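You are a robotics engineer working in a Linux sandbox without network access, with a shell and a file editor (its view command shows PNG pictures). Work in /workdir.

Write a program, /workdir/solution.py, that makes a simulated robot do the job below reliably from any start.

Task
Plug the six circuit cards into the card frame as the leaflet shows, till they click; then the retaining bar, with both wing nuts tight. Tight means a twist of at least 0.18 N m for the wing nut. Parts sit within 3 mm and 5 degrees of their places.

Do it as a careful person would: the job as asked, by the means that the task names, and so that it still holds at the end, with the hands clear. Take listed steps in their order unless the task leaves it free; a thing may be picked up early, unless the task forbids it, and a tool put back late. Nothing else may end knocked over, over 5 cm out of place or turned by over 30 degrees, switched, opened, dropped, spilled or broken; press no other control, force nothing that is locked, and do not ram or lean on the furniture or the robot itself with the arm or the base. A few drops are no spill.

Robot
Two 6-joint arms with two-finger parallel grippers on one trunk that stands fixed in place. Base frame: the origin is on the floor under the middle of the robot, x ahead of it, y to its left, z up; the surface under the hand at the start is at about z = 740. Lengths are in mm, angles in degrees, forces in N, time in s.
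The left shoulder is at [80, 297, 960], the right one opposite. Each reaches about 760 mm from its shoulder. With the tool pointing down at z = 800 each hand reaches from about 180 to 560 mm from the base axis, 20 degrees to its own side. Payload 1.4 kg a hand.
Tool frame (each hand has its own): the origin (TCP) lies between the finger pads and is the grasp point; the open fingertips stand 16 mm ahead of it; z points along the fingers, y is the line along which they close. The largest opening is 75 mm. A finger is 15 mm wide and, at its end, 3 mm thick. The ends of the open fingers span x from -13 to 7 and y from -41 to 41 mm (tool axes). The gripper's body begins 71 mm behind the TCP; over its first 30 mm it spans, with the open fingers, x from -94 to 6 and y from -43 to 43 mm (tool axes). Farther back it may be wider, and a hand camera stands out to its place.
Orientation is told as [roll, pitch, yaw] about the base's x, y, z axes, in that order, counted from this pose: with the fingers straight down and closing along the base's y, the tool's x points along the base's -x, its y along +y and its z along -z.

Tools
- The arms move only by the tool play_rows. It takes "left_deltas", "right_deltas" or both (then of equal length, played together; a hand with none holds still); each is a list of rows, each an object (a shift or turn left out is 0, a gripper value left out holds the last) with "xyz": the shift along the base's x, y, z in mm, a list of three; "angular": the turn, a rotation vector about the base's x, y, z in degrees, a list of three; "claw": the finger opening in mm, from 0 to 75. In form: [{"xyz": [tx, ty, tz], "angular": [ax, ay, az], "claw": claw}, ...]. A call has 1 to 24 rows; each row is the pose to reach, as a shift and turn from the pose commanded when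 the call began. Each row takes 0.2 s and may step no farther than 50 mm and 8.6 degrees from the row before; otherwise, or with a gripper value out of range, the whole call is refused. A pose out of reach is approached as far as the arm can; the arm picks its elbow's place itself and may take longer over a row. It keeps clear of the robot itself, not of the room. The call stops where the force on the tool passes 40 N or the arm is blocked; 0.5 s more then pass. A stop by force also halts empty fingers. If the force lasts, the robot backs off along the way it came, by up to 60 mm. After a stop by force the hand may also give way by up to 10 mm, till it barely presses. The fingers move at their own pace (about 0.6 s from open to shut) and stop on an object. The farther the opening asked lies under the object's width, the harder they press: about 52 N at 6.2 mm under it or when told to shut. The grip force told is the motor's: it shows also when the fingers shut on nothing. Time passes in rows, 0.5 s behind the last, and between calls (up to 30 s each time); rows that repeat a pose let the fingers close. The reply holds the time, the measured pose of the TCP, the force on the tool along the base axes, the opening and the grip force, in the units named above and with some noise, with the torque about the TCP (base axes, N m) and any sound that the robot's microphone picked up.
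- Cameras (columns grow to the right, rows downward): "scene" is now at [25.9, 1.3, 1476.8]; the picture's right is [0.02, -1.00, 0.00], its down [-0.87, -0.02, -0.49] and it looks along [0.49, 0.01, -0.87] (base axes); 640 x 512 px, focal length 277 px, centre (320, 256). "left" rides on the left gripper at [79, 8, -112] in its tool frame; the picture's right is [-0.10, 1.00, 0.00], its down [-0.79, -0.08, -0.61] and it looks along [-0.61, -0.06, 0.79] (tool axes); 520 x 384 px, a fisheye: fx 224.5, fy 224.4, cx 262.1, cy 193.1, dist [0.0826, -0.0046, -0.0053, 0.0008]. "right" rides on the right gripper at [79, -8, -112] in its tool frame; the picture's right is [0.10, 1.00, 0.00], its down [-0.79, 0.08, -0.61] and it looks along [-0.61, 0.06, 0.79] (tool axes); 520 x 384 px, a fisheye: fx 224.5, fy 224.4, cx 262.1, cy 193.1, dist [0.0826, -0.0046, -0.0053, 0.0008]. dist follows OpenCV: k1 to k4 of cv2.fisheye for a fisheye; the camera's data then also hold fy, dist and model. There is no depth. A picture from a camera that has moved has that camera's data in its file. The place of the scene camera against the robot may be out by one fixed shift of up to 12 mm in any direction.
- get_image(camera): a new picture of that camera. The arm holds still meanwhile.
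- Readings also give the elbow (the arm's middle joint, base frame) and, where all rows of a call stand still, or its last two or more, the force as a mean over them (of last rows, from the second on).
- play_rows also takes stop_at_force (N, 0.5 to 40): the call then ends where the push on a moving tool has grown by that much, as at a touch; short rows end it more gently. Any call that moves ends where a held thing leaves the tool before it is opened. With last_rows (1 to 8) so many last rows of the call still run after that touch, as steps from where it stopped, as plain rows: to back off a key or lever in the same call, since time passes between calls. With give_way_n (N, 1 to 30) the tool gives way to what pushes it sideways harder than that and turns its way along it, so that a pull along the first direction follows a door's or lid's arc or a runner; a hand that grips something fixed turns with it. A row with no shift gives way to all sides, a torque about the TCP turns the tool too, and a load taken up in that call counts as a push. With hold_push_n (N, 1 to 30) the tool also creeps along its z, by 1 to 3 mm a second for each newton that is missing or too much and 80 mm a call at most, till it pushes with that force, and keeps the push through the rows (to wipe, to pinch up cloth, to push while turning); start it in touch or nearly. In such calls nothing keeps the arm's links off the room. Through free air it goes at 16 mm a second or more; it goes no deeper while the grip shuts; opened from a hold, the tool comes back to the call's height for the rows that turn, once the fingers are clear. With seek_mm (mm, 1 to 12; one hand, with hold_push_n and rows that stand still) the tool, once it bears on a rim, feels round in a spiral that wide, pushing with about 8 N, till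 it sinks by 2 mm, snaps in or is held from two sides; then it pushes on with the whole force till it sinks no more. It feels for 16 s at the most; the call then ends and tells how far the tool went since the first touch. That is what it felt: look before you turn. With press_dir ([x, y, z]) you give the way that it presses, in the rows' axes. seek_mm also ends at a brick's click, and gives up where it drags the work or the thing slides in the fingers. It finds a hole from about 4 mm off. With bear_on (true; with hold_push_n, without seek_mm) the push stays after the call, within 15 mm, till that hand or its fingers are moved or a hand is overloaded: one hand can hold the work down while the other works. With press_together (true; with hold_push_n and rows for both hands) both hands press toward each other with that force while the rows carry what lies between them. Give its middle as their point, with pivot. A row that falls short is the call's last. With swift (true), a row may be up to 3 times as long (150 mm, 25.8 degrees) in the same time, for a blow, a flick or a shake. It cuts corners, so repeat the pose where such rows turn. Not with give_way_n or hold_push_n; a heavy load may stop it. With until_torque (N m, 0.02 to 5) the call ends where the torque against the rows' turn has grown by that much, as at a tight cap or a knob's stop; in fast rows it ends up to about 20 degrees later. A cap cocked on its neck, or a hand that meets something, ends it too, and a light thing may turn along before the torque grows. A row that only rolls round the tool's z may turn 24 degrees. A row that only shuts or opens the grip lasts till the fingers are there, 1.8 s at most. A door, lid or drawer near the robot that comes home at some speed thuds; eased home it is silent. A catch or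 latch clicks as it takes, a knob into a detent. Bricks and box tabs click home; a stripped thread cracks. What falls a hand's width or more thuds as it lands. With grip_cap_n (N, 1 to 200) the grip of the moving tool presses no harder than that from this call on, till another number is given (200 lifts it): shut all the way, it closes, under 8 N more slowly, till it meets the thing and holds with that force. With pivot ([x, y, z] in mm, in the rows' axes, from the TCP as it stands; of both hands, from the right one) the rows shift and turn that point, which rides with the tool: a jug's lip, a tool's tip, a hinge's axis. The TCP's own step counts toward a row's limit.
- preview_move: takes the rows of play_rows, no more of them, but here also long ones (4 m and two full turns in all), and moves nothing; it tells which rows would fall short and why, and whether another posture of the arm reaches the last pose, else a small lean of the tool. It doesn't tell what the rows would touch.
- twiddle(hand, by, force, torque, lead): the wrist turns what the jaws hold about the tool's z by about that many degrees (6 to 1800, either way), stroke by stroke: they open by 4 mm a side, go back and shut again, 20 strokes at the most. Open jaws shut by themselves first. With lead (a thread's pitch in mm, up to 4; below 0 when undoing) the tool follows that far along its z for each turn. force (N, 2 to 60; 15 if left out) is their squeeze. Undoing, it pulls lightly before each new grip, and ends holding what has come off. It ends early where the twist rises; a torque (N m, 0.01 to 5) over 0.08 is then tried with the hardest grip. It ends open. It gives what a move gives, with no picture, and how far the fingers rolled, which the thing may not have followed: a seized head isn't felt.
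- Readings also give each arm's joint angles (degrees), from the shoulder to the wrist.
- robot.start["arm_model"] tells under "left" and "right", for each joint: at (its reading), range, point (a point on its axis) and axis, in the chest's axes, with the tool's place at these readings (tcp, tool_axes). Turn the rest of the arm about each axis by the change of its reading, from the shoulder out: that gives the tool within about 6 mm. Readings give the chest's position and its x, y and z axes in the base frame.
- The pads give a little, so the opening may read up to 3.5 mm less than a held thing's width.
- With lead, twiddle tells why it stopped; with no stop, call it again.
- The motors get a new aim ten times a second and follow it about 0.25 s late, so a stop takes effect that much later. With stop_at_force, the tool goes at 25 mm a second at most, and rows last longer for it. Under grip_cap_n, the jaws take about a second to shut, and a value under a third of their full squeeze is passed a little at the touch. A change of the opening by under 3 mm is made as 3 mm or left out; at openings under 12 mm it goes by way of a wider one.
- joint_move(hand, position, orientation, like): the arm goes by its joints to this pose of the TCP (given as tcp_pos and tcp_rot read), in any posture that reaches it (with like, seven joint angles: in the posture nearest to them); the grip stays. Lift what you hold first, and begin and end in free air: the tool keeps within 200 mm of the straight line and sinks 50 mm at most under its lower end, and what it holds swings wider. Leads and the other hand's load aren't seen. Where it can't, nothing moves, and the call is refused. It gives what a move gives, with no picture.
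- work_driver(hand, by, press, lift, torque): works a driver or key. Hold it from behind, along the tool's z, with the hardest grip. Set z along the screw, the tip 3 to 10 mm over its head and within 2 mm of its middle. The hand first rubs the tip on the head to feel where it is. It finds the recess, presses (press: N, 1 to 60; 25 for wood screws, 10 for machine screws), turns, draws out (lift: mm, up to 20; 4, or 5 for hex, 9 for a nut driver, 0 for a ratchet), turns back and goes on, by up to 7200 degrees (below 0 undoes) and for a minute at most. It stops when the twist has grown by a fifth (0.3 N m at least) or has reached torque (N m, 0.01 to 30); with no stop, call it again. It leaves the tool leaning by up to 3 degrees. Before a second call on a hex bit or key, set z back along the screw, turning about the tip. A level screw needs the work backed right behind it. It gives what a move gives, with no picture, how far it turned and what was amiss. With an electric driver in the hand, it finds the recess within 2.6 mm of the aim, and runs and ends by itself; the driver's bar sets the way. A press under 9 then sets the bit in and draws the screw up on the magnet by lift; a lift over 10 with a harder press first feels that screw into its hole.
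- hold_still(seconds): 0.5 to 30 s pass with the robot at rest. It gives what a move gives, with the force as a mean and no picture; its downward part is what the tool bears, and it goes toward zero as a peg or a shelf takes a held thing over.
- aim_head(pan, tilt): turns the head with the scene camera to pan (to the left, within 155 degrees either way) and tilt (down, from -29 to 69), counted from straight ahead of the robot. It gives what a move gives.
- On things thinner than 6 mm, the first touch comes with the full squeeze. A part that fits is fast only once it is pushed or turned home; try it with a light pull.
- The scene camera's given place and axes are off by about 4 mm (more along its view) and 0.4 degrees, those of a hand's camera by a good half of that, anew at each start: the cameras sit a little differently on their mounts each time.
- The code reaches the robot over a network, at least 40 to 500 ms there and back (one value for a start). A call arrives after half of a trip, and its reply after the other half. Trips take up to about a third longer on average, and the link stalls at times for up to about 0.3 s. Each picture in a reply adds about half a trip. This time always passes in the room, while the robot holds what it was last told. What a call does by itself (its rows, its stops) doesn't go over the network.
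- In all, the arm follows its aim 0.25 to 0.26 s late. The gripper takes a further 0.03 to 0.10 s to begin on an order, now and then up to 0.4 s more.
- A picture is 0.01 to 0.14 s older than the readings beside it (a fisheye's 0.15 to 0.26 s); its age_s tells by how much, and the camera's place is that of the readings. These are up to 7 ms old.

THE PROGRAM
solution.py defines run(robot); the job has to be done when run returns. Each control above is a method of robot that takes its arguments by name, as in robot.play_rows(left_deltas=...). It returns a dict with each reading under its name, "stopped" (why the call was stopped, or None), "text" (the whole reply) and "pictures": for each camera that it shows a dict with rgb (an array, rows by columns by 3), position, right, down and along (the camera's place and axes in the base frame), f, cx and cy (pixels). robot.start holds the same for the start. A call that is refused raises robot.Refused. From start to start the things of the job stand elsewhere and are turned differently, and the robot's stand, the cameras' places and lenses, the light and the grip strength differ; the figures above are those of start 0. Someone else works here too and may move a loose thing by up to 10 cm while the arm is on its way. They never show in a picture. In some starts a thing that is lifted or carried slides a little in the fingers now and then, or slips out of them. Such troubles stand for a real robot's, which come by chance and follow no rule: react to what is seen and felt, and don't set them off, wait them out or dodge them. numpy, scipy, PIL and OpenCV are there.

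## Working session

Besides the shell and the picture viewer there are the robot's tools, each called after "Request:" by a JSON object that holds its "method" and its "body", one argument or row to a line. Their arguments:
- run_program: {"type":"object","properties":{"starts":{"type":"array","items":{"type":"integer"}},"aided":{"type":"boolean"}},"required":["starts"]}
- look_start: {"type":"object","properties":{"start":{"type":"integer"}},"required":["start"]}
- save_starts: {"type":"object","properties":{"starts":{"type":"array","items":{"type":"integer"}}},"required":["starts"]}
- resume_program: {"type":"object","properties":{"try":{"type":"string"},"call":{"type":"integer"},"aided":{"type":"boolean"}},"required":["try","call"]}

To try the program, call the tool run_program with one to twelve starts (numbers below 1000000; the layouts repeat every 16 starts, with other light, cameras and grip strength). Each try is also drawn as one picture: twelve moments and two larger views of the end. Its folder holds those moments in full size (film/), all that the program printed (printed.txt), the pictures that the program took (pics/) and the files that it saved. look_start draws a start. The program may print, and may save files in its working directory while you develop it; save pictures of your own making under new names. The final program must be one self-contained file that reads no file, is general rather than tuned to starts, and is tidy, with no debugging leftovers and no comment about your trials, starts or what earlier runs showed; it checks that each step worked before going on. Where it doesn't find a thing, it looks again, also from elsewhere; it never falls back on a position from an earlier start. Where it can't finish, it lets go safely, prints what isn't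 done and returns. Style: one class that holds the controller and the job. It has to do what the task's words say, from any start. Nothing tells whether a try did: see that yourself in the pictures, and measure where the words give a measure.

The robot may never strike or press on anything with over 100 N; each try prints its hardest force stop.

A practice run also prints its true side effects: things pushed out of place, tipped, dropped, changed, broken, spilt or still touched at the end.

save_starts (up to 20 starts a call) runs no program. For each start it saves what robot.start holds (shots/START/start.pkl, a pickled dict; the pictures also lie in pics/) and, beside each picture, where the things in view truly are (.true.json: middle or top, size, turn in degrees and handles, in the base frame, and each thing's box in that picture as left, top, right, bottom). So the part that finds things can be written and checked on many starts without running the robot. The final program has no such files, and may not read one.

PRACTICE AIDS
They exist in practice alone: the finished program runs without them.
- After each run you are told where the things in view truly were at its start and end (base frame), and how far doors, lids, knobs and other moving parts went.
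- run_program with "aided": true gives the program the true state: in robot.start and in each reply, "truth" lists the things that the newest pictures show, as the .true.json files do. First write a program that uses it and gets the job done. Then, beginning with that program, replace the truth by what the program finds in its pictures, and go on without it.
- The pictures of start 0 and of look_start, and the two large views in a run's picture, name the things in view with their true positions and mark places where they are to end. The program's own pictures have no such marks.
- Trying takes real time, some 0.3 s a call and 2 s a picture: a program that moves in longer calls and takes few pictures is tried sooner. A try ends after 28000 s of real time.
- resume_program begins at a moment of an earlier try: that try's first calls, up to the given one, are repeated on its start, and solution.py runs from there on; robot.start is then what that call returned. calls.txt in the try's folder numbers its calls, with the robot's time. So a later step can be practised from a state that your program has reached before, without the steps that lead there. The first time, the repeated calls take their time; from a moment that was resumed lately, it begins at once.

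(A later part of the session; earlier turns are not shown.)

```bash
cd /workdir; cat src/05_const.py src/04_const.py src/30_models.py src/35_room.py src/67_loose.py; cat dev/g12.py dev/g11.py dev/s.sh dev/x44.py dev/xall.py
```

```text
# Red, green, blue as a lit top face shows them, and how far off that may be.
COLOURS = {
    'unknown': (128, 115, 100, 150), 'mat': (125, 112, 105, 35), 'wood': (235, 180, 112, 35),
    'table': (195, 130, 85, 45),
    'strip': (205, 152, 98, 40), 'steel': (160, 147, 130, 110), 'plate': (175, 160, 135, 80),
    'panel': (170, 45, 32, 35), 'board': (170, 112, 62, 30), 'socket': (85, 125, 75, 25),
    'guide': (48, 38, 34, 22), 'hole': (20, 20, 15, 25), 'finger': (60, 50, 46, 30),
    'card': (225, 148, 70, 35), 'yellow': (250, 200, 50, 35),
    'blue': (85, 115, 190, 30), 'red': (225, 55, 45, 35), 'white': (250, 240, 220, 35),
    'green': (65, 165, 70, 35), 'black': (70, 60, 58, 45)}
SHADE = (0.66, 0.54, 0.43)   # the same for an upright face, as shares of that

# The leaflet: the handles' colours from slot 1 to slot 6.
LEAFLET = ('yellow', 'blue', 'red', 'white', 'green', 'black')

# The things, each measured from the middle of its foot.
TABLE, BOARD_TOP, HOLDER_TOP = 740.0, 10.0, 25.7
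SLOTS = (-90.0, -54.0, -18.0, 18.0, 54.0, 90.0)
STUDS = (-118.0, 118.0)
SOCKET_TOP, GUIDE_TOP, POST_TOP, STUD_TOP = 38.7, 76.2, 109.9, 127.0
CARD_HOME, CARD_TAB, CARD_SHOULDER, CARD_TOP = 29.8, 8.0, 65.8, 77.8
CARD_HANDLE, CARD_OPENING, BAR_OPENING = (0.0, 0.0, 71.5), 66, 36
HOLDERS = tuple(product((50.0, 0.0, -50.0), (-90.0, 30.0)))
BAR_THICKNESS = 7.0
NUT_MIDDLE, NUT_WINGS, NUT_OPENING = (0.0, 0.0, 9.0), (0.0, 0.0, 12.0), 46
HEADINGS = np.arange(0, 360, 10)
IMPOSSIBLE = 100.0   # the cost of a way that cannot be gone
BENCH_MIDDLE, FRAME_DRAW = (400.0, 0.0, TABLE), 33.0
TIGHT = 0.35   # N m over the twist of a nut that runs freely
NUTS = ('first wing nut', 'second wing nut')
NUT_LOOSE, NUT_SEAT, PITCH = STUD_TOP - 5.3, POST_TOP + BAR_THICKNESS, 0.8
# The robot.
SIDE = {'left': 1, 'right': -1}
DOWN = np.diag([-1.0, 1.0, -1.0])
FINGERTIP, WRIST = 15.1, (-44, 0, -166.3)
HAND_CORNERS = np.array([(x, s * y, z) for s in (-1, 1) for x, y, z in (
    (0, 37.5, 0), (0, 54, -52), (88, 2, -125), (-38, 45, -38), (-89, 53, -58))])
JOINT_LOW = np.array([-146.0, -86.0, 22.0, -86.0, 10.0, -116.0])
JOINT_HIGH = np.array([170.0, 116.0, 170.0, 86.0, 170.0, 116.0])
JOINT_STIFFNESS = np.array([80.0, 80.0, 80.0, 10.0, 10.0, 10.0])   # N m per radian
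JOINT_FRICTION = np.array([0.29, 0.76, 0.43, 0.39, 0.45, 0.35])    # degrees that a joint trails
JOINT_DROOP = np.array([0.0, 0.12, 0.08, 0.0, 0.0, 0.0])
JOINT_BACKLASH = np.array([0.15, 0.0, 0.0, 0.0, 0.05, 0.05])
JOINT_SAG = np.array([0.0, 0.09, 0.16, 0.5, 0.1, 0.0])             # degrees per N m
JOINT_PLAY = np.array([0.15, 0.12, 0.15, 0.18, 0.18, 0.15])

# Where each arm's errors and each large thing's place lie in the filter's state.
STATE = {'left': np.arange(24), 'right': np.arange(24, 48), 'frame': np.arange(48, 51),
         'card board': np.arange(51, 54), 'clamp board': np.arange(54, 57)}
LANDMARKS = ('frame', 'card board', 'clamp board')


# ------------------------------------------------------------------ the things

def finger_solids(hand, opening):
    """Both fingers in the tool's frame."""
    solids = []
    for side in (-1, 1):
        short = (side == 1) == (hand == 'left')
        sections = [(15.1, 5.9, -4.5, 0.0, 2.8), (-14.1, 7.6, -29.3, 0.4, 6.7),
                    (-50.9, 7.4, -52.5, 1.6, 22.3) if short else (-56.8, 7.9, -62.0, 0.8, 24.2),
                    (-68.0, 7.9, -70.0, 1.6, 23.5)]
        rings = [[(x, side * (opening / 2 + y), z)
                  for x, y in ((near, inner), (near, outer), (far, outer), (far, inner))]
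                 for z, near, far, inner, outer in sections]
        solids += [loft(a, b, 'finger') for a, b in zip(rings, rings[1:])]
    return solids


def hide(view, solids, seen, margin=3):
    """Mark what the solids cover in the picture as not to be used."""
    covered = np.zeros(view.free.shape, np.uint8)
    for solid in solids:
        steps = np.linspace(0, 1, 6)[:, None]
        points = np.vstack([a + (b - a) * steps for a, b, *_ in solid.edges])
        outline = cv2.convexHull(np.round(project(view, carry(seen, points))).astype(np.int32))
        cv2.fillConvexPoly(covered, outline, 1)
    view.free[cv2.dilate(covered, np.ones((2 * margin + 1,) * 2, np.uint8)) > 0] = 0


def gripper_body(opening):
    reach = max(opening / 2 + 27, 47)
    return [box((-90, 12), (-reach, reach), (-80, -66), 'finger'),
            box((-90, 8), (-47, 47), (-105, -75), 'finger'),
            box((-80, -5), (-36, 36), (-190, -100), 'finger')]


def frame_solids():
    """The card frame: x runs from slot 1 to slot 6, the red panel faces -y."""
    def level(xs, ys, z):
        return [(xs[i], ys[j], z) for i, j in ((0, 0), (1, 0), (1, 1), (0, 1))]

    solids = [blind(box((-150, 150), (-85, 85), (-1, 0), 'mat')),
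              box((-127.2, 127.2), (-60.6, 60.5), (4, 27.6), 'plate'),
              box((-126.5, 126.5), (-61.4, -60.6), (4.5, 27), 'panel'),
              box((-107.8, 107.8), (-55.9, 55.9), (27.6, 30.7), 'board')]
    for x in SLOTS:
        solids += [box((x - 5, x + 5), (-34, 34), (30.7, 38.7), 'socket'),
                   box((x - 1.44, x + 1.44), (-34.2, 16.6), (38.6, 38.72), 'hole')]
        for s in (-1, 1):
            ys = (34 * s, 43 * s)
            solids += [box((x - 4.87, x + 4.87), ys, (30.7, 69.9), 'guide'),
                       loft(level((x - 4.6, x + 4.6), (39.5 * s, 43 * s), 69.9),
                            level((x - 4.6, x + 4.6), (42.8 * s, 43 * s), 73.2), 'guide')]
            solids += [loft(level((x + 1.2 * t, x + 4.87 * t), ys, 69.9),
                            level((x + 4 * t, x + 4.87 * t), ys, GUIDE_TOP), 'guide') for t in (-1, 1)]
    for x in STUDS:
        solids += [loft(ring(x, 0, 27.6, 6, 6), ring(x, 0, POST_TOP, 6, 6), 'steel'),
                   rod(x, 0, (POST_TOP, STUD_TOP - 2), 2.4, 'steel'),
                   rod(x, 0, (STUD_TOP - 2, STUD_TOP), 2.4, 'steel', 1.4)]
    return solids


def card_solids(colour):
    """A card: its parts face +x, its contact tab lies toward -y."""
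    return [box((-0.8, 0.8), (-38, 38), (CARD_TAB, CARD_SHOULDER), 'card'),
            box((-0.8, 0.8), (-31.7, 15.9), (0, CARD_TAB), 'card'),
            box((-5.8, 5.9), (-25.8, 25.8), (CARD_SHOULDER, CARD_TOP), colour)]


CARD_SLOUCH = pose((-0.2, 0, 0), rot_y(2.0))   # how a card leans in its holder


def studded(colours):
    """The share of a card's face that its blue parts take up; a middling one if little shows."""
    if len(colours) < 60:
        return 0.05
    blueness = np.log((np.array(colours)[:, 2] + 8) / (np.array(colours)[:, 0] + 8))
    return np.mean(blueness > np.percentile(blueness, 25) + 0.6)


def board_solids(mat_ends):
    return [blind(box((-110, mat_ends), (-170, 185), (-1, 0), 'mat')),
            box((-85, 85), (-155, 155), (0, BOARD_TOP), 'wood')]


def card_board_solids():
    return board_solids(110) + [
        box((x + 1.5 * s, x + 9 * s), (y - 33, y + 33), (BOARD_TOP, HOLDER_TOP), 'strip')
        for x, y in HOLDERS for s in (-1, 1)]


def clamp_board_solids():
    return (board_solids(-10) + [blind(box((50, 130), (-170, 185), (-1, 0), 'table'))]
            + [box((-65, -5.2), (y - 4.8, y + 4.8), (BOARD_TOP, 22), 'strip') for y in (-90, 90)]
            + [rod(40, y, (BOARD_TOP, 18.3), 1.8, 'strip') for y in (-80, 20)])


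def bar_solids():
    half = [(128, 7), (126, 9), (-126, 9), (-128, 7)]
    return ([prism(half + [(x, -y) for x, y in half[::-1]], 0, BAR_THICKNESS, 'steel')]
            + [rod(x, 0, (BAR_THICKNESS - 0.1, BAR_THICKNESS + 0.02), 2.95, 'hole') for x in STUDS])


def nut_solids():
    """A wing nut: z runs along its thread, x along its wings."""
    wing = ((6, 1.6), (15.9, 6.9), (15.5, 17.4), (11.9, 19), (8.7, 18.2), (5.4, 9.6))
    return ([rod(0, 0, (0, 9.3), 6.4, 'steel'), rod(0, 0, (-0.02, 9.32), 2.85, 'hole')]
            + [loft(*([(s * x, y, z) for x, z in wing] for y in (-2, 2)), 'steel') for s in (-1, 1)])


def resting(solids, rotation):
    """The pose in which a turned thing rests on the level plane z = 0, centred over the origin."""
    corners = np.vstack([solid.corners for solid in solids])
    middle = rotation @ (corners.min(0) + corners.max(0)) / 2
    return pose((-middle[0], -middle[1], -(corners @ rotation[2]).min()), rotation)


def nut_rests():
    """The ways in which a nut may lie or stand on the table or a board, or lean on its edge."""
    solids = nut_solids()
    ways = [(tilt, 0, height) for tilt in (90, 115, 0) for height in (0, BOARD_TOP)]
    return [raised(resting(solids, rot_z(yaw) @ rot_x(tilt) @ rot_z(roll)), height)
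            for tilt, roll, height in ways + [(74, -22, 0), (74, 22, 0), (66, 0, 0)]
            for yaw in range(0, 360 if tilt else 180, 15)]


def tilt_of(a):
    return np.degrees(np.arccos(np.clip(a[2, 2], -1, 1)))


def squared(held, axis):
    """A part's pose in the tool's frame once the jaws have centred it and lined up one of its axes, if any."""
    if axis is None:
        return held
    across = held[:3, axis] * np.sign(held[1, axis])
    held = turned(held, np.degrees(np.cross(across, (0, 1, 0))), (0, 0, 10))
    return shifted(held, (0, -held[1, 3], 0))


def lean_for(held, tilt):
    """The lean of the tool at which a held part comes nearest to a tilt: (miss, lean)."""
    return min((abs(tilt_of(aim((0, 0, 0), 0, lean) @ held) - tilt), lean) for lean in range(-35, 46, 5))


def purchase(held, faces):
    """The share of a held part's worse-held face that lies between the finger pads."""
    x, _, z = np.moveaxis(carry(held, faces), -1, 0)
    depth = FINGERTIP + 0.5 - z
    return ((depth > 0) & (x < 5.9) & (x > -4.5 - 0.85 * depth)).mean(1).min()


def pinch(point, yaw, lean, depth):
    """A grip on a point, in its thing's frame, with the fingertips reaching `depth` below it."""
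    along = FINGERTIP - (depth - 5.2 * abs(np.sin(np.radians(lean)))) / np.cos(np.radians(lean))
    return aim(point, yaw, lean) @ pose((-0.3, 0, -along))




# What the job knows of a part: what bears it and its pose there, how it is fitted, and how it is gripped.

def card_part(colour, support, where):
    return Bag(solids=card_solids(colour), on=support, pose=where, plain=colour in LEAFLET, loose=False,
               spacing=2.0, least_quality=0.45, good_quality=0.72, at_rest=[0.7, 1.5, 0.2, 0.2, 1, 0.5],
               axis=1, widths=(47.5, 55.5), opening=CARD_OPENING, leeway=(1.5, 1.2), settle=0, squeeze=200,
               origin=None, stopover=None, handle=(0, 0, 74),
               ends=[list(product((-4, 0, 4), [25.8 * s], (68, 71, 74, 77))) for s in (-1, 1)])


def bar_part(support, where):
    return Bag(solids=bar_solids(), on=support, pose=where, plain=False, loose=False,
               spacing=1.5, least_quality=0.45, good_quality=0.62, at_rest=[2, 2, 0.2, 0.2, 0.1, 1],
               axis=1, widths=(14, 22), opening=BAR_OPENING, leeway=(1.8, 1.2), settle=0, squeeze=200,
               origin=None, flip=0)


def nut_part(support, where):
    level = inv(where) @ pose(carry(where, NUT_MIDDLE))
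    return Bag(solids=nut_solids(), on=support, pose=where, plain=False, loose=True,
               spacing=1.3, least_quality=0.42, good_quality=0.59,
               at_rest=spread_about(level, [2, 2, 0.3, 1, 1, 3]),
               axis=0, widths=(27.5, 36), opening=NUT_OPENING, leeway=(2.0, 2.4), settle=1.5, squeeze=25,
               origin=None, handle=NUT_WINGS,
               ends=[list(product([15.7 * s], (-1.5, 1.5), range(8, 17, 2))) for s in (-1, 1)])


def fallen(part):
    """The same part as one that lies about, held in place by nothing."""
    middle = np.vstack([solid.corners for solid in part.solids]).mean(0)
    part.at_rest = spread_about(inv(part.pose) @ pose(carry(part.pose, middle)), [2, 2, 1.5, 2, 2, 2])
    part.plain, part.loose, part.least_quality = False, True, 0.38
    return part
# ------------------------------------------------------------------ room to move

def block(where, xs, ys, zs):
    """An obstacle: the way into its own frame, and its half sizes."""
    low, high = np.sort([xs, ys, zs]).T
    return inv(where @ pose((low + high) / 2)), (high - low) / 2


def blocks_of(solids, where):
    return [block(where, *np.c_[s.corners.min(0) - (1, 1, 0), s.corners.max(0) + (1, 1, 0)])
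            for s in solids if s.edges and s.colour != 'hole']


def skin(solids, spacing):
    """Points along the edges of solids."""
    return np.vstack([np.linspace(a, b, int(norm(b - a) / spacing) + 2)[:-1]
                      for solid in solids for a, b, *_ in solid.edges])


@lru_cache(maxsize=32)
def gripper_skin(hand, opening):
    reach = max(opening / 2 + 24, 43)
    body = [box((-94, 6), (-reach, reach), (-101, -71), 'finger'),
            box((-80, -8), (-20, 20), (-230, -71), 'finger'),
            box((-62, -26), (-36, 36), (-230, -71), 'finger'),
            box((-70, -18), (-30, 30), (-72, -71), 'finger'),
            box((-10, 75), (-12, 12), (-150, -125), 'finger')]
    camera = placed([box((-16, 16), (-17, 17), (-28, 3), 'finger')],
                    pose((79, 8 * SIDE[hand], -112), rot_y(-37.7)))
    return np.vstack([skin(finger_solids(hand, opening), 5) + (0, 0, 0.9), skin(body + camera, 12)])


def distance(points, where, blocks):
    """The least distance to any obstacle from points that are carried to a pose."""
    into = np.array([b[0] for b in blocks]) @ where
    halves = np.array([b[1] for b in blocks])
    near = norm(np.maximum(np.abs(into[:, :3, 3]) - halves, 0), axis=1) < norm(points, axis=1).max() + 30
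    if not near.any():
        return 30.0
    beyond = np.abs(into[near, :3, :3] @ points.T + into[near, :3, 3:]) - halves[near, :, None]
    deepest = beyond.max(1).min()
    return deepest if deepest < 0 else np.sqrt((np.maximum(beyond, 0) ** 2).sum(1).min())


WRIST_SKIN = skin([box((-35, 98), (-34, 34), (-34, top), 'finger') for top in (34, 100)]
                  + [box((-35, 98), (-12, 12), (-36, 12), 'finger')], 14)


def clearance(hand, points, tool, blocks):
    """The least distance to any obstacle from the wrist and from points that ride with the tool."""
    base, *bends = arm_joints(hand, tool)[:4]
    wrist = pose(carry(tool, WRIST), rot_z(-SIDE[hand] * base) @ rot_y(sum(bends) - 180))
    return min(distance(points, tool, blocks), distance(WRIST_SKIN, wrist, blocks) - 4)



def lowest_clear(hand, points, tool, blocks):
    """The lowest pose at about this height where the hand touches nothing, or None."""
    trials = (raised(tool, z) for z in np.arange(-3, 5.1, 0.5))
    return next((trial for trial in trials if clearance(hand, points, trial, blocks) > 1.2), None)


def awkwardness(hand, tool, rise, opening, blocks):
    """A cost for working at a pose and above it, by the room in the joints and round the gripper's body."""
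    room = play = min(room_left(hand, tool), room_left(hand, raised(tool, rise)))
    if room > 0:
        points = gripper_skin(hand, opening)
        room = min(room, clearance(hand, points[points[:, 2] < -20], tool, blocks) - 2)
    return max(14 - room, 0) / 2 + 2 * max(5 - play, 0) if room > 0 else IMPOSSIBLE

    # -------------------------------------------------------------- parts that lie about

    def nearest_board(self, place):
        return min(LANDMARKS[1:], key=lambda board: norm(self.where(board)[:2, 3] - place[:2]))

    def side_views(self, name, place):
        """Pictures of a place from two sides with their cameras' poses, the known parts masked."""
        hand, views = nearest_hand(place), []
        for turn in (-45, 45, 0, 85, -85):
            lookout = self.vantage(hand, place + (0, 0, 25), bearing_of(hand, place) + turn, 915)
            if lookout is not None and len(views) < 2:
                self.travel(hand, lookout)
                view = self.look(hand)
                for mark in LANDMARKS:
                    alike = [s for s in self.bodies[mark] if s.edges and mark == 'frame' and name == 'black']
                    hide(view.beyond, self.load_of(mark) + alike, inv(self.camera(view)) @ self.where(mark), 1)
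                views.append((view.beyond, self.camera(view)))
        return views

    def card_in_holder(self, colour, views):
        """Note a card that shows standing in a holder; says whether one does."""
        board, model = self.where('card board'), model_of(card_solids(colour), 2.0)
        views = [(view, inv(camera) @ board) for view, camera in views]
        found = max((fit_edges(views, model, holder @ pose((0, y, 0)) @ CARD_SLOUCH, [0.7, 5, 0.3, 0.5, 1.5, 0.5])
                     for holder, y in product(self.free_holders(), (-8, 0, 8))),
                    key=lambda fit: fit.quality * (fit.count > 220))
        self.trace('holder', colour, found, found.pose[:3, 3])
        if found.quality > 0.6 and found.count > 220:
            self.parts[colour] = card_part(colour, 'card board', found.pose)
            self.sort_cards()
        return colour in self.parts

    def find_fallen(self, name, near):
        """Search for a card or the bar near a place, then round the large things."""
        marks = sorted(LANDMARKS, key=lambda mark: norm(self.where(mark)[:3, 3] - near))
        for place in (near, *(self.where(mark)[:3, 3] for mark in marks)):
            place = np.r_[place[:2], TABLE]
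            views = self.side_views(name, place)
            if not views:
                continue
            if name in LEAFLET and self.card_in_holder(name, views):
                return
            found = fallen_card(views, name, place) if name in LEAFLET else fallen_bar(views, place)
            self.trace('fallen', name, found, found and found.pose[:3, 3], found and tilt_of(found.pose))
            if found and found.quality > 0.6 and found.count > 100:
                board = self.nearest_board(found.pose[:3, 3])
                where = inv(self.where(board)) @ found.pose
                part = fallen(card_part(name, board, where) if name in LEAFLET else bar_part(board, where))
                if distance(skin(part.solids, 4), found.pose, self.obstacles()) < 5:
                    self.parts[name] = part
                    return
        raise RuntimeError(f'the {name} is not to be seen')

    def end_grips(self, hand, name, where, leans=range(-35, 46, 5)):
        """The ways to take a nut by its wing tips or a card by its handle's ends, as (cost, grip), best first."""
        part, grips = self.parts[name], []
        points = gripper_skin(hand, part.opening)
        blocks = self.obstacles(but=[name]) + blocks_of(part.solids, where)
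        for side, lean in product((1, -1), leans):
            across = side * where[:3, part.axis]
            yaw, slant = np.degrees([np.arctan2(-across[0], across[1]), np.arcsin(across[2])])
            for share in (1, 0.5) if abs(slant) > 8 else (0,):
                turn = rot_z(yaw) @ rot_x(share * slant) @ rot_y(-lean) @ DOWN
                tool = pose(carry(where, part.handle), turn) @ pose((-0.7, 0, 4 - FINGERTIP))
                room = min(room_left(hand, tool), room_left(hand, raised(tool, 30)))
                if room < 3 or not self.in_sight(hand, tool, carry(where, part.handle)):
                    continue
                tool = lowest_clear(hand, points, tool, blocks)
                hold = 0 if tool is None else purchase(inv(tool) @ where, part.ends)
                if hold > 0:
                    cost = (5 * max(0.7 - hold, 0) + abs(slant) * (1 - share) / 10 + max(12 - room, 0) / 3
                            + abs(lean) / 60 + self.whim())
                    grips.append((cost, inv(where) @ tool))
        return sorted(grips, key=lambda grip: grip[0])

    def free_spots(self, name):
        """Places with room for a part: between the boards, on the clamp board, or for a card on the holders."""
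        blocks, board = self.obstacles(but=[name]), inv(self.where('clamp board'))
        reach = 24 if name in NUTS else 56
        spots = [] if name in NUTS else [carry(self.where('card board'), (0, y, HOLDER_TOP)) for y in (-90, 30)]
        for x, y in product(np.arange(self.front + 115, 600, 30),
                            np.arange(self.side + 90, self.where('card board')[1, 3], 30)):
            on_board = (np.abs(carry(board, (x, y, 0))[:2]) + reach < (86, 156)).all()
            spots.append(np.array([x, y, TABLE + BOARD_TOP * on_board]))
        halo = np.vstack([ring(0, 0, 4, radius, radius) for radius in range(8, reach + 1, 8)])
        return [spot for spot in spots if distance(halo, pose(spot), blocks) > 3.5]

    def set_down_plan(self, name, hand, grip, tilt, fits=lambda where: True):
        """A free place, as (cost, pose), where a part held by `grip` can rest at about this tilt."""
        part = self.parts[name]
        held = squared(inv(grip), part.axis)
        miss, lean = lean_for(held, tilt)
        if miss > 17:
            return None
        rest = resting(part.solids, (aim((0, 0, 0), 0, lean) @ held)[:3, :3])
        here, options = self.where(name)[:3, 3], []
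        for spot, turn in product(self.free_spots(name), range(-90, 91, 15)):
            where = flat(*spot, bearing_of(hand, spot) + turn) @ rest
            room = room_left(hand, raised(where @ inv(held), 25))
            if room > 5:
                options.append((miss / 8 + max(18 - room, 0) / 6 + norm(spot - here) / 200
                                + (spot[2] < TABLE + 1) + self.whim(), where))
        points, blocks = gripper_skin(hand, part.opening), self.obstacles(but=[name])
        return next((option for option in sorted(options, key=lambda option: option[0])[:400]
                     if clearance(hand, points, option[1] @ inv(held), blocks) > 0.5
                     and fits(option[1])), None)

    def best_move(self, name, *stages):
        """How to take a loose part and where to put it, by the first of the stages that has a way, or None.

        A stage gives (cost, target) or None for a hand and a grip; the first one leads to the part's goal.
        """
        part = self.parts[name]
        holds = [(0, part.on, inv(part.pose))] if part.on in SIDE else sorted(
            ((cost, hand, grip) for hand in SIDE for cost, grip in self.end_grips(hand, name, self.where(name))),
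            key=lambda hold: hold[0])
        firmest = max((purchase(inv(grip), part.ends) for _, _, grip in holds), default=0)
        holds = [hold for hold in holds if purchase(inv(hold[2]), part.ends) >= min(firmest, 0.4)]
        for stage in stages:
            moves = []
            for cost, hand, grip in holds:
                plan = (len(moves) < 3 or stage is stages[0]) and stage(hand, grip)
                if plan:
                    moves.append(Bag(cost=cost + plan[0], hand=hand, grip=grip, target=plan[1],
                                     to_goal=stage is stages[0]))
            if moves:
                return min(moves, key=lambda move: move.cost)
        return None

    def lay_aside(self, name, move, rise):
        """Put a loose part down elsewhere, where it has to be made out anew."""
        support = self.nearest_board(move.target[:3, 3])
        target = inv(self.where(support)) @ move.target
        if self.parts[name].on not in SIDE:
            self.take(move.hand, name, move.grip, rise)
        self.set_down(name, support, target, move.grip)
        self.forget(name)
import glob,re,collections,numpy as np
T=collections.defaultdict(lambda:[0,0]); S=collections.defaultdict(lambda:[0,0]); bad=[]; first=[]
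for d in sorted(glob.glob('/workdir/runs/044*')+glob.glob('/workdir/runs/047*')):
    g=None; low=[]
    for l in open(d+'/trace.txt'):
        m=re.search(r"grip (\w+) ([\d.]+) \('(\w+)', (\d+), (-?\d+)\) (.*)",l)
        if m: g=(m[1],float(m[2]),m[3],int(m[4]),int(m[5]),m[6]!='None'); low=[]; continue
        if not g: continue
        m=re.search(r'lowered \[(.*?)\]',l)
        if m: low.append(np.array(m[1].split(),float)[:3].round(1).tolist())
        ok='pushed' in l or 'shelved' in l and abs(float(re.search(r'\[(.*?)\]',l)[1].split()[2]))<4
        if ok or 'SETBACK' in l:
            (S if g[5] else T)[g[4]][0 if ok else 1]+=1
            if not ok: bad.append((d[-8:],g,low[:3]))
            elif not g[5]: first.append(low[0]+low[1])
            g=None
print('slot',sorted(T.items())); print('holder',sorted(S.items()))
for b in bad: print(*b)
print(np.percentile(first,[2,10,50,90,98],axis=0).round(1))
import glob,re,numpy as np,collections
R=re.compile(r'^(\d+) \d+s refit (yellow|blue|red|white|green|black) q([\d.]+) n(\d+) \[(.*?)\]')
tot=collections.Counter(); acc=[]
for d in sorted(glob.glob('/workdir/runs/044*')+glob.glob('/workdir/runs/047*')):
    L=open(d+'/trace.txt').read().split('\n'); last=None
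    for i,l in enumerate(L):
        m=R.match(l)
        if m:
            cur=(int(m[1]),m[2],float(m[3]),int(m[4]),np.array(m[5].split(),float))
            if last and last[:2]==cur[:2]:
                tot[cur[1]]+=1
                if cur[2]>last[2]+0.055 and cur[2]>0.47:
                    nxt=next((x for x in L[i:] if re.search('SETBACK|pushed|shelved| end ',x)),'')
                    acc.append((d[-8:],cur[0],cur[1],last[2],cur[2],cur[3],cur[4].round(1).tolist(),' '.join(nxt.split()[2:6])[:30]))
            last=cur
print(tot,len(acc))
for a in acc:
    if not (a[0]=='start126' and a[1]>255): print(*a)
#!/bin/bash
# usage: s.sh RUN : setbacks per start
for d in /workdir/runs/$1*; do echo "== $(basename $d) $(grep -h 'END wall' $d/trace.txt) tight: $(grep -h TIGHT $d/trace.txt | awk '{printf "%d/%s ",$4,$5}')"; grep -hE "LOST|SETBACK|PUT BACK|STOPPED|regain|thud|crack|cut$|refus" $d/trace.txt | cut -c1-${W:-120} | uniq -f2 | head -${N:-8}; done
import glob
LOAD=['/workdir/runs/037_start101/before second wing nut.pkl','/workdir/runs/036_start93/before bar.pkl']
def main(j):
    global CAP
    CAP=j.now+400
    j.limit=150
    if 'bar' in j.to_do: j.to_do=['bar']
    j.assemble(); j.park(); print('LEFT',j.to_do)
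CAP=4000
def main(j):
    j.work()
```

```bash
cd /workdir; python3 dev/g12.py; python3 dev/g11.py; cat dev/dbg.py dev/xshort.py dev/ed.py
```

```text
slot [(-10, [6, 0]), (-5, [2, 0]), (0, [29, 0]), (5, [18, 0]), (10, [14, 1]), (15, [16, 1]), (20, [16, 0]), (25, [11, 1]), (30, [9, 1]), (35, [8, 0]), (40, [3, 0]), (45, [6, 2])]
holder [(-10, [2, 0]), (-5, [3, 2]), (0, [6, 0]), (5, [1, 0])]
start115 ('yellow', 1.5, 'left', 0, 15, False) [[-2.2, 0.0, 4.0], [-2.7, -0.4, 13.0], [-3.0, -0.4, 12.1]]
start115 ('black', 13.33, 'right', 0, 45, False) [[-0.5, 0.9, 1.2], [0.9, 0.6, 9.5], [-0.3, 0.1, 8.1]]
start122 ('black', 2.5, 'left', 0, 25, False) [[-1.4, -1.5, 1.4], [-1.0, -2.0, 10.0], [-0.7, -3.1, 8.8]]
start123 ('red', 15.57, 'left', 0, -5, True) [[-0.5, -0.8, 0.2], [-0.1, -0.2, 8.2]]
start126 ('yellow', 3.0, 'left', 0, 30, False) [[0.5, -0.7, 0.9], [-0.1, -0.9, 9.1], [-1.5, -1.5, 7.5]]
start126 ('white', 10.62, 'left', 0, 45, False) [[3.6, -1.0, 5.6], [3.0, -1.0, 13.6], [1.8, -1.2, 11.6]]
start126 ('black', 14.5, 'left', 0, -5, True) []
start137 ('red', 1.0, 'left', 180, 10, False) [[0.4, 1.5, 0.5], [0.4, 1.4, 9.4], [0.9, 1.1, 8.6]]
[[-1.3 -0.8 -0.5 -1.1 -0.8  1.2]
 [-0.7 -0.4  0.9 -0.8 -0.6  2.1]
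 [ 0.1 -0.1  3.2 -0.  -0.2  4.2]
 [ 0.9  0.2  4.3  0.7  0.2  5.4]
 [ 1.6  0.4  5.4  1.2  0.5  6.3]]
Counter({'red': 85, 'green': 82, 'white': 65, 'yellow': 64, 'blue': 61, 'black': 59}) 37
start112 118 green 0.64 0.72 205 [2.1, -0.0, 0.6, -0.0, -2.2, -0.4] pushed True [0.6, 1.5,
start114 58 blue 0.59 0.65 128 [-1.3, -0.2, -0.6, 0.0, 1.3, 0.0] end [-1.2 -0.34 -1.27
start115 66 blue 0.55 0.67 121 [2.2, 0.4, 0.8, 0.4, -2.2, 0.0] end [ 2.45 0.48
start115 112 red 0.53 0.59 77 [-2.8, -0.3, 0.4, -0.1, 2.1, 0.1] end [-2.57 -0.23 0.63
start115 125 white 0.63 0.7 207 [2.8, -0.2, 1.0, -0.3, -3.0, 0.3] pushed True [-0.6, 0.8,
start115 137 white 0.43 0.5 85 [-8.9, -0.8, 0.1, -0.4, 7.6, 0.1] end [-8.62 -0.94 0.54
start119 207 green 0.6 0.66 201 [0.3, -0.1, -0.1, -0.1, -0.3, -0.1] pushed True [-1.2, 1.5,
start119 236 black 0.5 0.56 115 [4.6, -0.2, -1.1, -0.0, -4.1, -0.2] end [-0.29 -0.26 -0.93
start121 91 white 0.62 0.71 197 [0.6, -0.4, -0.0, -0.4, -0.6, -0.0] pushed True [0.6, 1.0,
start123 67 yellow 0.43 0.59 200 [4.1, -0.5, 0.3, -0.4, -4.2, 0.2] pushed True [0.8, -1.6,
start123 172 white 0.54 0.61 205 [0.7, -0.3, -1.5, -0.4, 0.7, -0.1] pushed True [-1.5, 1.6,
start123 242 black 0.65 0.73 39 [0.5, 0.1, 0.0, 0.0, -0.1, 0.0] end [ 1.05 0.58
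start124 84 red 0.51 0.59 122 [0.6, 0.4, 0.1, 0.3, -0.5, -0.4] end [ 1.55 0.33
start124 110 white 0.6 0.68 120 [-3.5, 0.4, -1.6, 0.3, 3.9, 0.0] end [-2.65 -0.06 -1.86
start124 123 green 0.67 0.74 204 [0.8, 0.2, -0.0, 0.2, -0.9, -0.3] pushed True [-1.9, -1.1,
start125 111 green 0.51 0.69 206 [3.0, -0.3, 0.9, -0.1, -3.4, -0.3] pushed True [0.3, 1.1,
start125 113 green 0.59 0.65 207 [-0.9, 0.0, -0.4, -0.0, 1.0, -0.2] pushed True [0.3, 1.1,
start126 99 red 0.58 0.65 74 [-5.6, 0.8, 0.7, 0.5, 4.3, -0.2] end [-4.99 0.7 1.13
start126 116 white 0.49 0.59 204 [-1.8, -0.0, 1.1, -0.0, 3.9, 0.5] SETBACK RuntimeError('the whit
start126 121 white 0.54 0.6 143 [5.4, -0.8, 1.8, -1.5, -9.0, 0.7] SETBACK RuntimeError('the whit
start126 123 white 0.45 0.51 165 [-4.3, 0.3, -0.3, 1.0, 6.2, 1.1] SETBACK RuntimeError('the whit
start126 144 white 0.56 0.68 192 [-0.0, 0.2, -1.4, 0.4, -1.2, -0.9] shelved [ 0.25 0.64
start126 149 white 0.61 0.67 200 [0.2, 0.1, 0.0, 0.2, -0.1, -0.3] shelved [ 0.25 0.64
start126 166 white 0.58 0.69 196 [-0.6, 0.0, -1.4, 0.1, -0.5, -0.4] shelved [ 0.25 2.13
start126 174 white 0.59 0.68 201 [-1.2, 0.1, 0.1, 0.0, 0.6, -0.2] shelved [-0.14 0.1 -0.78
start127 154 black 0.67 0.77 87 [-0.0, 0.6, 0.2, 0.4, -0.0, -0.5] end [ 0.55 0.75
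start130 59 blue 0.57 0.64 128 [-2.3, -0.7, -1.6, -0.4, 2.3, 0.0] end [-2.37 -0.8 -2.09
start131 108 red 0.54 0.64 79 [-3.0, -0.8, 0.3, -0.4, 2.4, 0.2] end [-2.34 -0.59 0.85
start135 120 blue 0.7 0.76 76 [-2.7, 0.7, 0.3, 0.3, 1.5, -0.2] end [-2.4 0.55 1.47
start135 163 white 0.66 0.72 201 [1.0, -0.7, 0.8, -0.6, -0.1, 0.4] pushed True [1.0, 0.2,
start137 153 black 0.46 0.52 127 [4.9, -0.2, -0.5, -0.1, -4.4, -0.0] end [ 4.49 0.41
start171 69 yellow 0.5 0.56 202 [3.1, -0.3, -0.6, -0.3, -2.9, -0.0] pushed True [-0.4, 1.1,
start171 78 yellow 0.41 0.48 134 [-3.3, 0.6, 3.2, 0.5, 3.2, -0.3] end [-2.4 0.45 2.75
start171 192 green 0.57 0.71 68 [-4.7, -0.8, 0.7, -0.4, 2.5, 0.2] end [-4.07 -1.36 1.21
start171 215 black 0.59 0.77 56 [-10.4, -0.1, 1.8, 0.2, 8.6, 0.1] end [-8.63 -0.43 1.81

import pickle, time, os
np.set_printoptions(precision=2, suppress=True, linewidth=220)
T0 = time.time()
class Dev(CardFrameJob):
    def __init__(self, robot, load=None):
        if load:
            if isinstance(load, str): load = [load]
            self.__dict__.update(min((pickle.load(open(l, 'rb')) for l in load), key=lambda d: abs(d['now'] - robot.start['time']))); self.robot = robot
            self.log = open('trace.txt', 'w'); self.snaps = []
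            if 'to_do' not in vars(self):
                for n, p in list(self.parts.items()):
                    q = nut_part(p.on, p.pose) if n in NUTS else bar_part(p.on, p.pose) if n == 'bar' else card_part(n, p.on, p.pose)
                    self.parts[n] = Bag(**{**vars(q), **{k: v for k, v in vars(p).items() if k in ('origin', 'flip', 'stopover')}})
                self.last_seen = {}; self.losses = 0; self.to_do = [n for n in [*LEAFLET, 'bar', *NUTS] if n not in self.parts or self.parts[n].on != 'frame']
            return
        self.log = open('trace.txt', 'w'); self.n = 0; self.pic = 0; self.now = robot.start['time']; self.snaps = []
        super().__init__(robot)
    def save(self, tag):
        self.trace('SAVE', tag, self.n, 'wall %.0f cpu %.0f' % (time.time() - T0, time.process_time()))
        pickle.dump({k: v for k, v in vars(self).items() if k not in ('robot', 'log', 'snaps', 'reply') and not callable(v)}, open(f'{tag}.pkl', 'wb'))
    def call(self, name, **k):
        self.n += 1
        if self.now > globals().get('CAP', 2500): raise KeyboardInterrupt('cap')
        r = super().call(name, **k); self.now = r.get('time', self.now); self.reply = r
        if name == 'get_image': self.pic = self.n; self.trace('PIC', k['camera'])
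        if name == 'preview_move': return r
        if r.get('stopped'): self.trace('STOPPED', r['stopped'])
        for line in r['text'].split('\n'):
            if not line.startswith(('left_', 'right_', 'time', 'chest', 'head', 'picture')) and 'joints allow' not in line and 'taken' not in line and 'stops so far' not in line and line.strip(): self.trace('TEXT', line[:300])
        return r
    def look(self, hand):
        v = super().look(hand); self.snap(hand)
        for t in self.reply.get('truth', []):
            key = t['name'] + (str(t.get('id', '')) if 'nut' in t['name'] else ''); seen = self.__dict__.setdefault('truths', {})
            now = (*t['centre'], t.get('yaw', 0), t.get('tilt', 0))
            if not any(np.abs(np.subtract(now, old)).max() < 2.5 for old in seen.get(key, [])[-2 if 'nut' in key else -1:]):
                if key in seen: self.trace('TRUTH', t['name'], now)
                seen.setdefault(key, []).append(now)
        return v
    def snap(self, hand):
        import copy
        self.snaps.append(dict(n=self.pic, hand=hand, state=self.state.copy(), doubt=self.doubt.copy(), walls=self.walls,
            arms={h: copy.deepcopy(vars(a)) for h, a in self.arms.items()}, parts={k: copy.deepcopy({a: b for a, b in vars(p).items() if a != 'solids'}) for k, p in self.parts.items()}))
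    def trace(self, *things):
        out = []
        for t in things:
            if isinstance(t, Bag) and hasattr(t, 'quality'): out.append('q%.2f n%d' % (t.quality, t.count))
            elif isinstance(t, float): out.append('%.2f' % t)
            elif isinstance(t, np.ndarray): out.append(' '.join(str(t).split()))
            else: out.append(str(t))
        print('%d %.0fs' % (self.n, self.now), *out, file=self.log, flush=True)
    def dump(self):
        pickle.dump(self.snaps, open('snaps.pkl', 'wb'))
def run(robot):
    job = Dev(robot, globals().get('LOAD'))
    try:
        main(job)
    except BaseException:
        import traceback; traceback.print_exc(); print(traceback.format_exc(), file=job.log, flush=True)
    finally:
        job.trace('END wall %.0f cpu %.0f' % (time.time() - T0, time.process_time())); job.dump()
CAP=1500
def main(j):
    j.limit=150; j.work()
def sub(f,a,b):
    f='/workdir/src/'+[x for x in __import__('os').listdir('/workdir/src') if x.startswith(f)][0]
    s=open(f).read(); assert s.count(a)==1,(f,a,s.count(a)); open(f,'w').write(s.replace(a,b))
```

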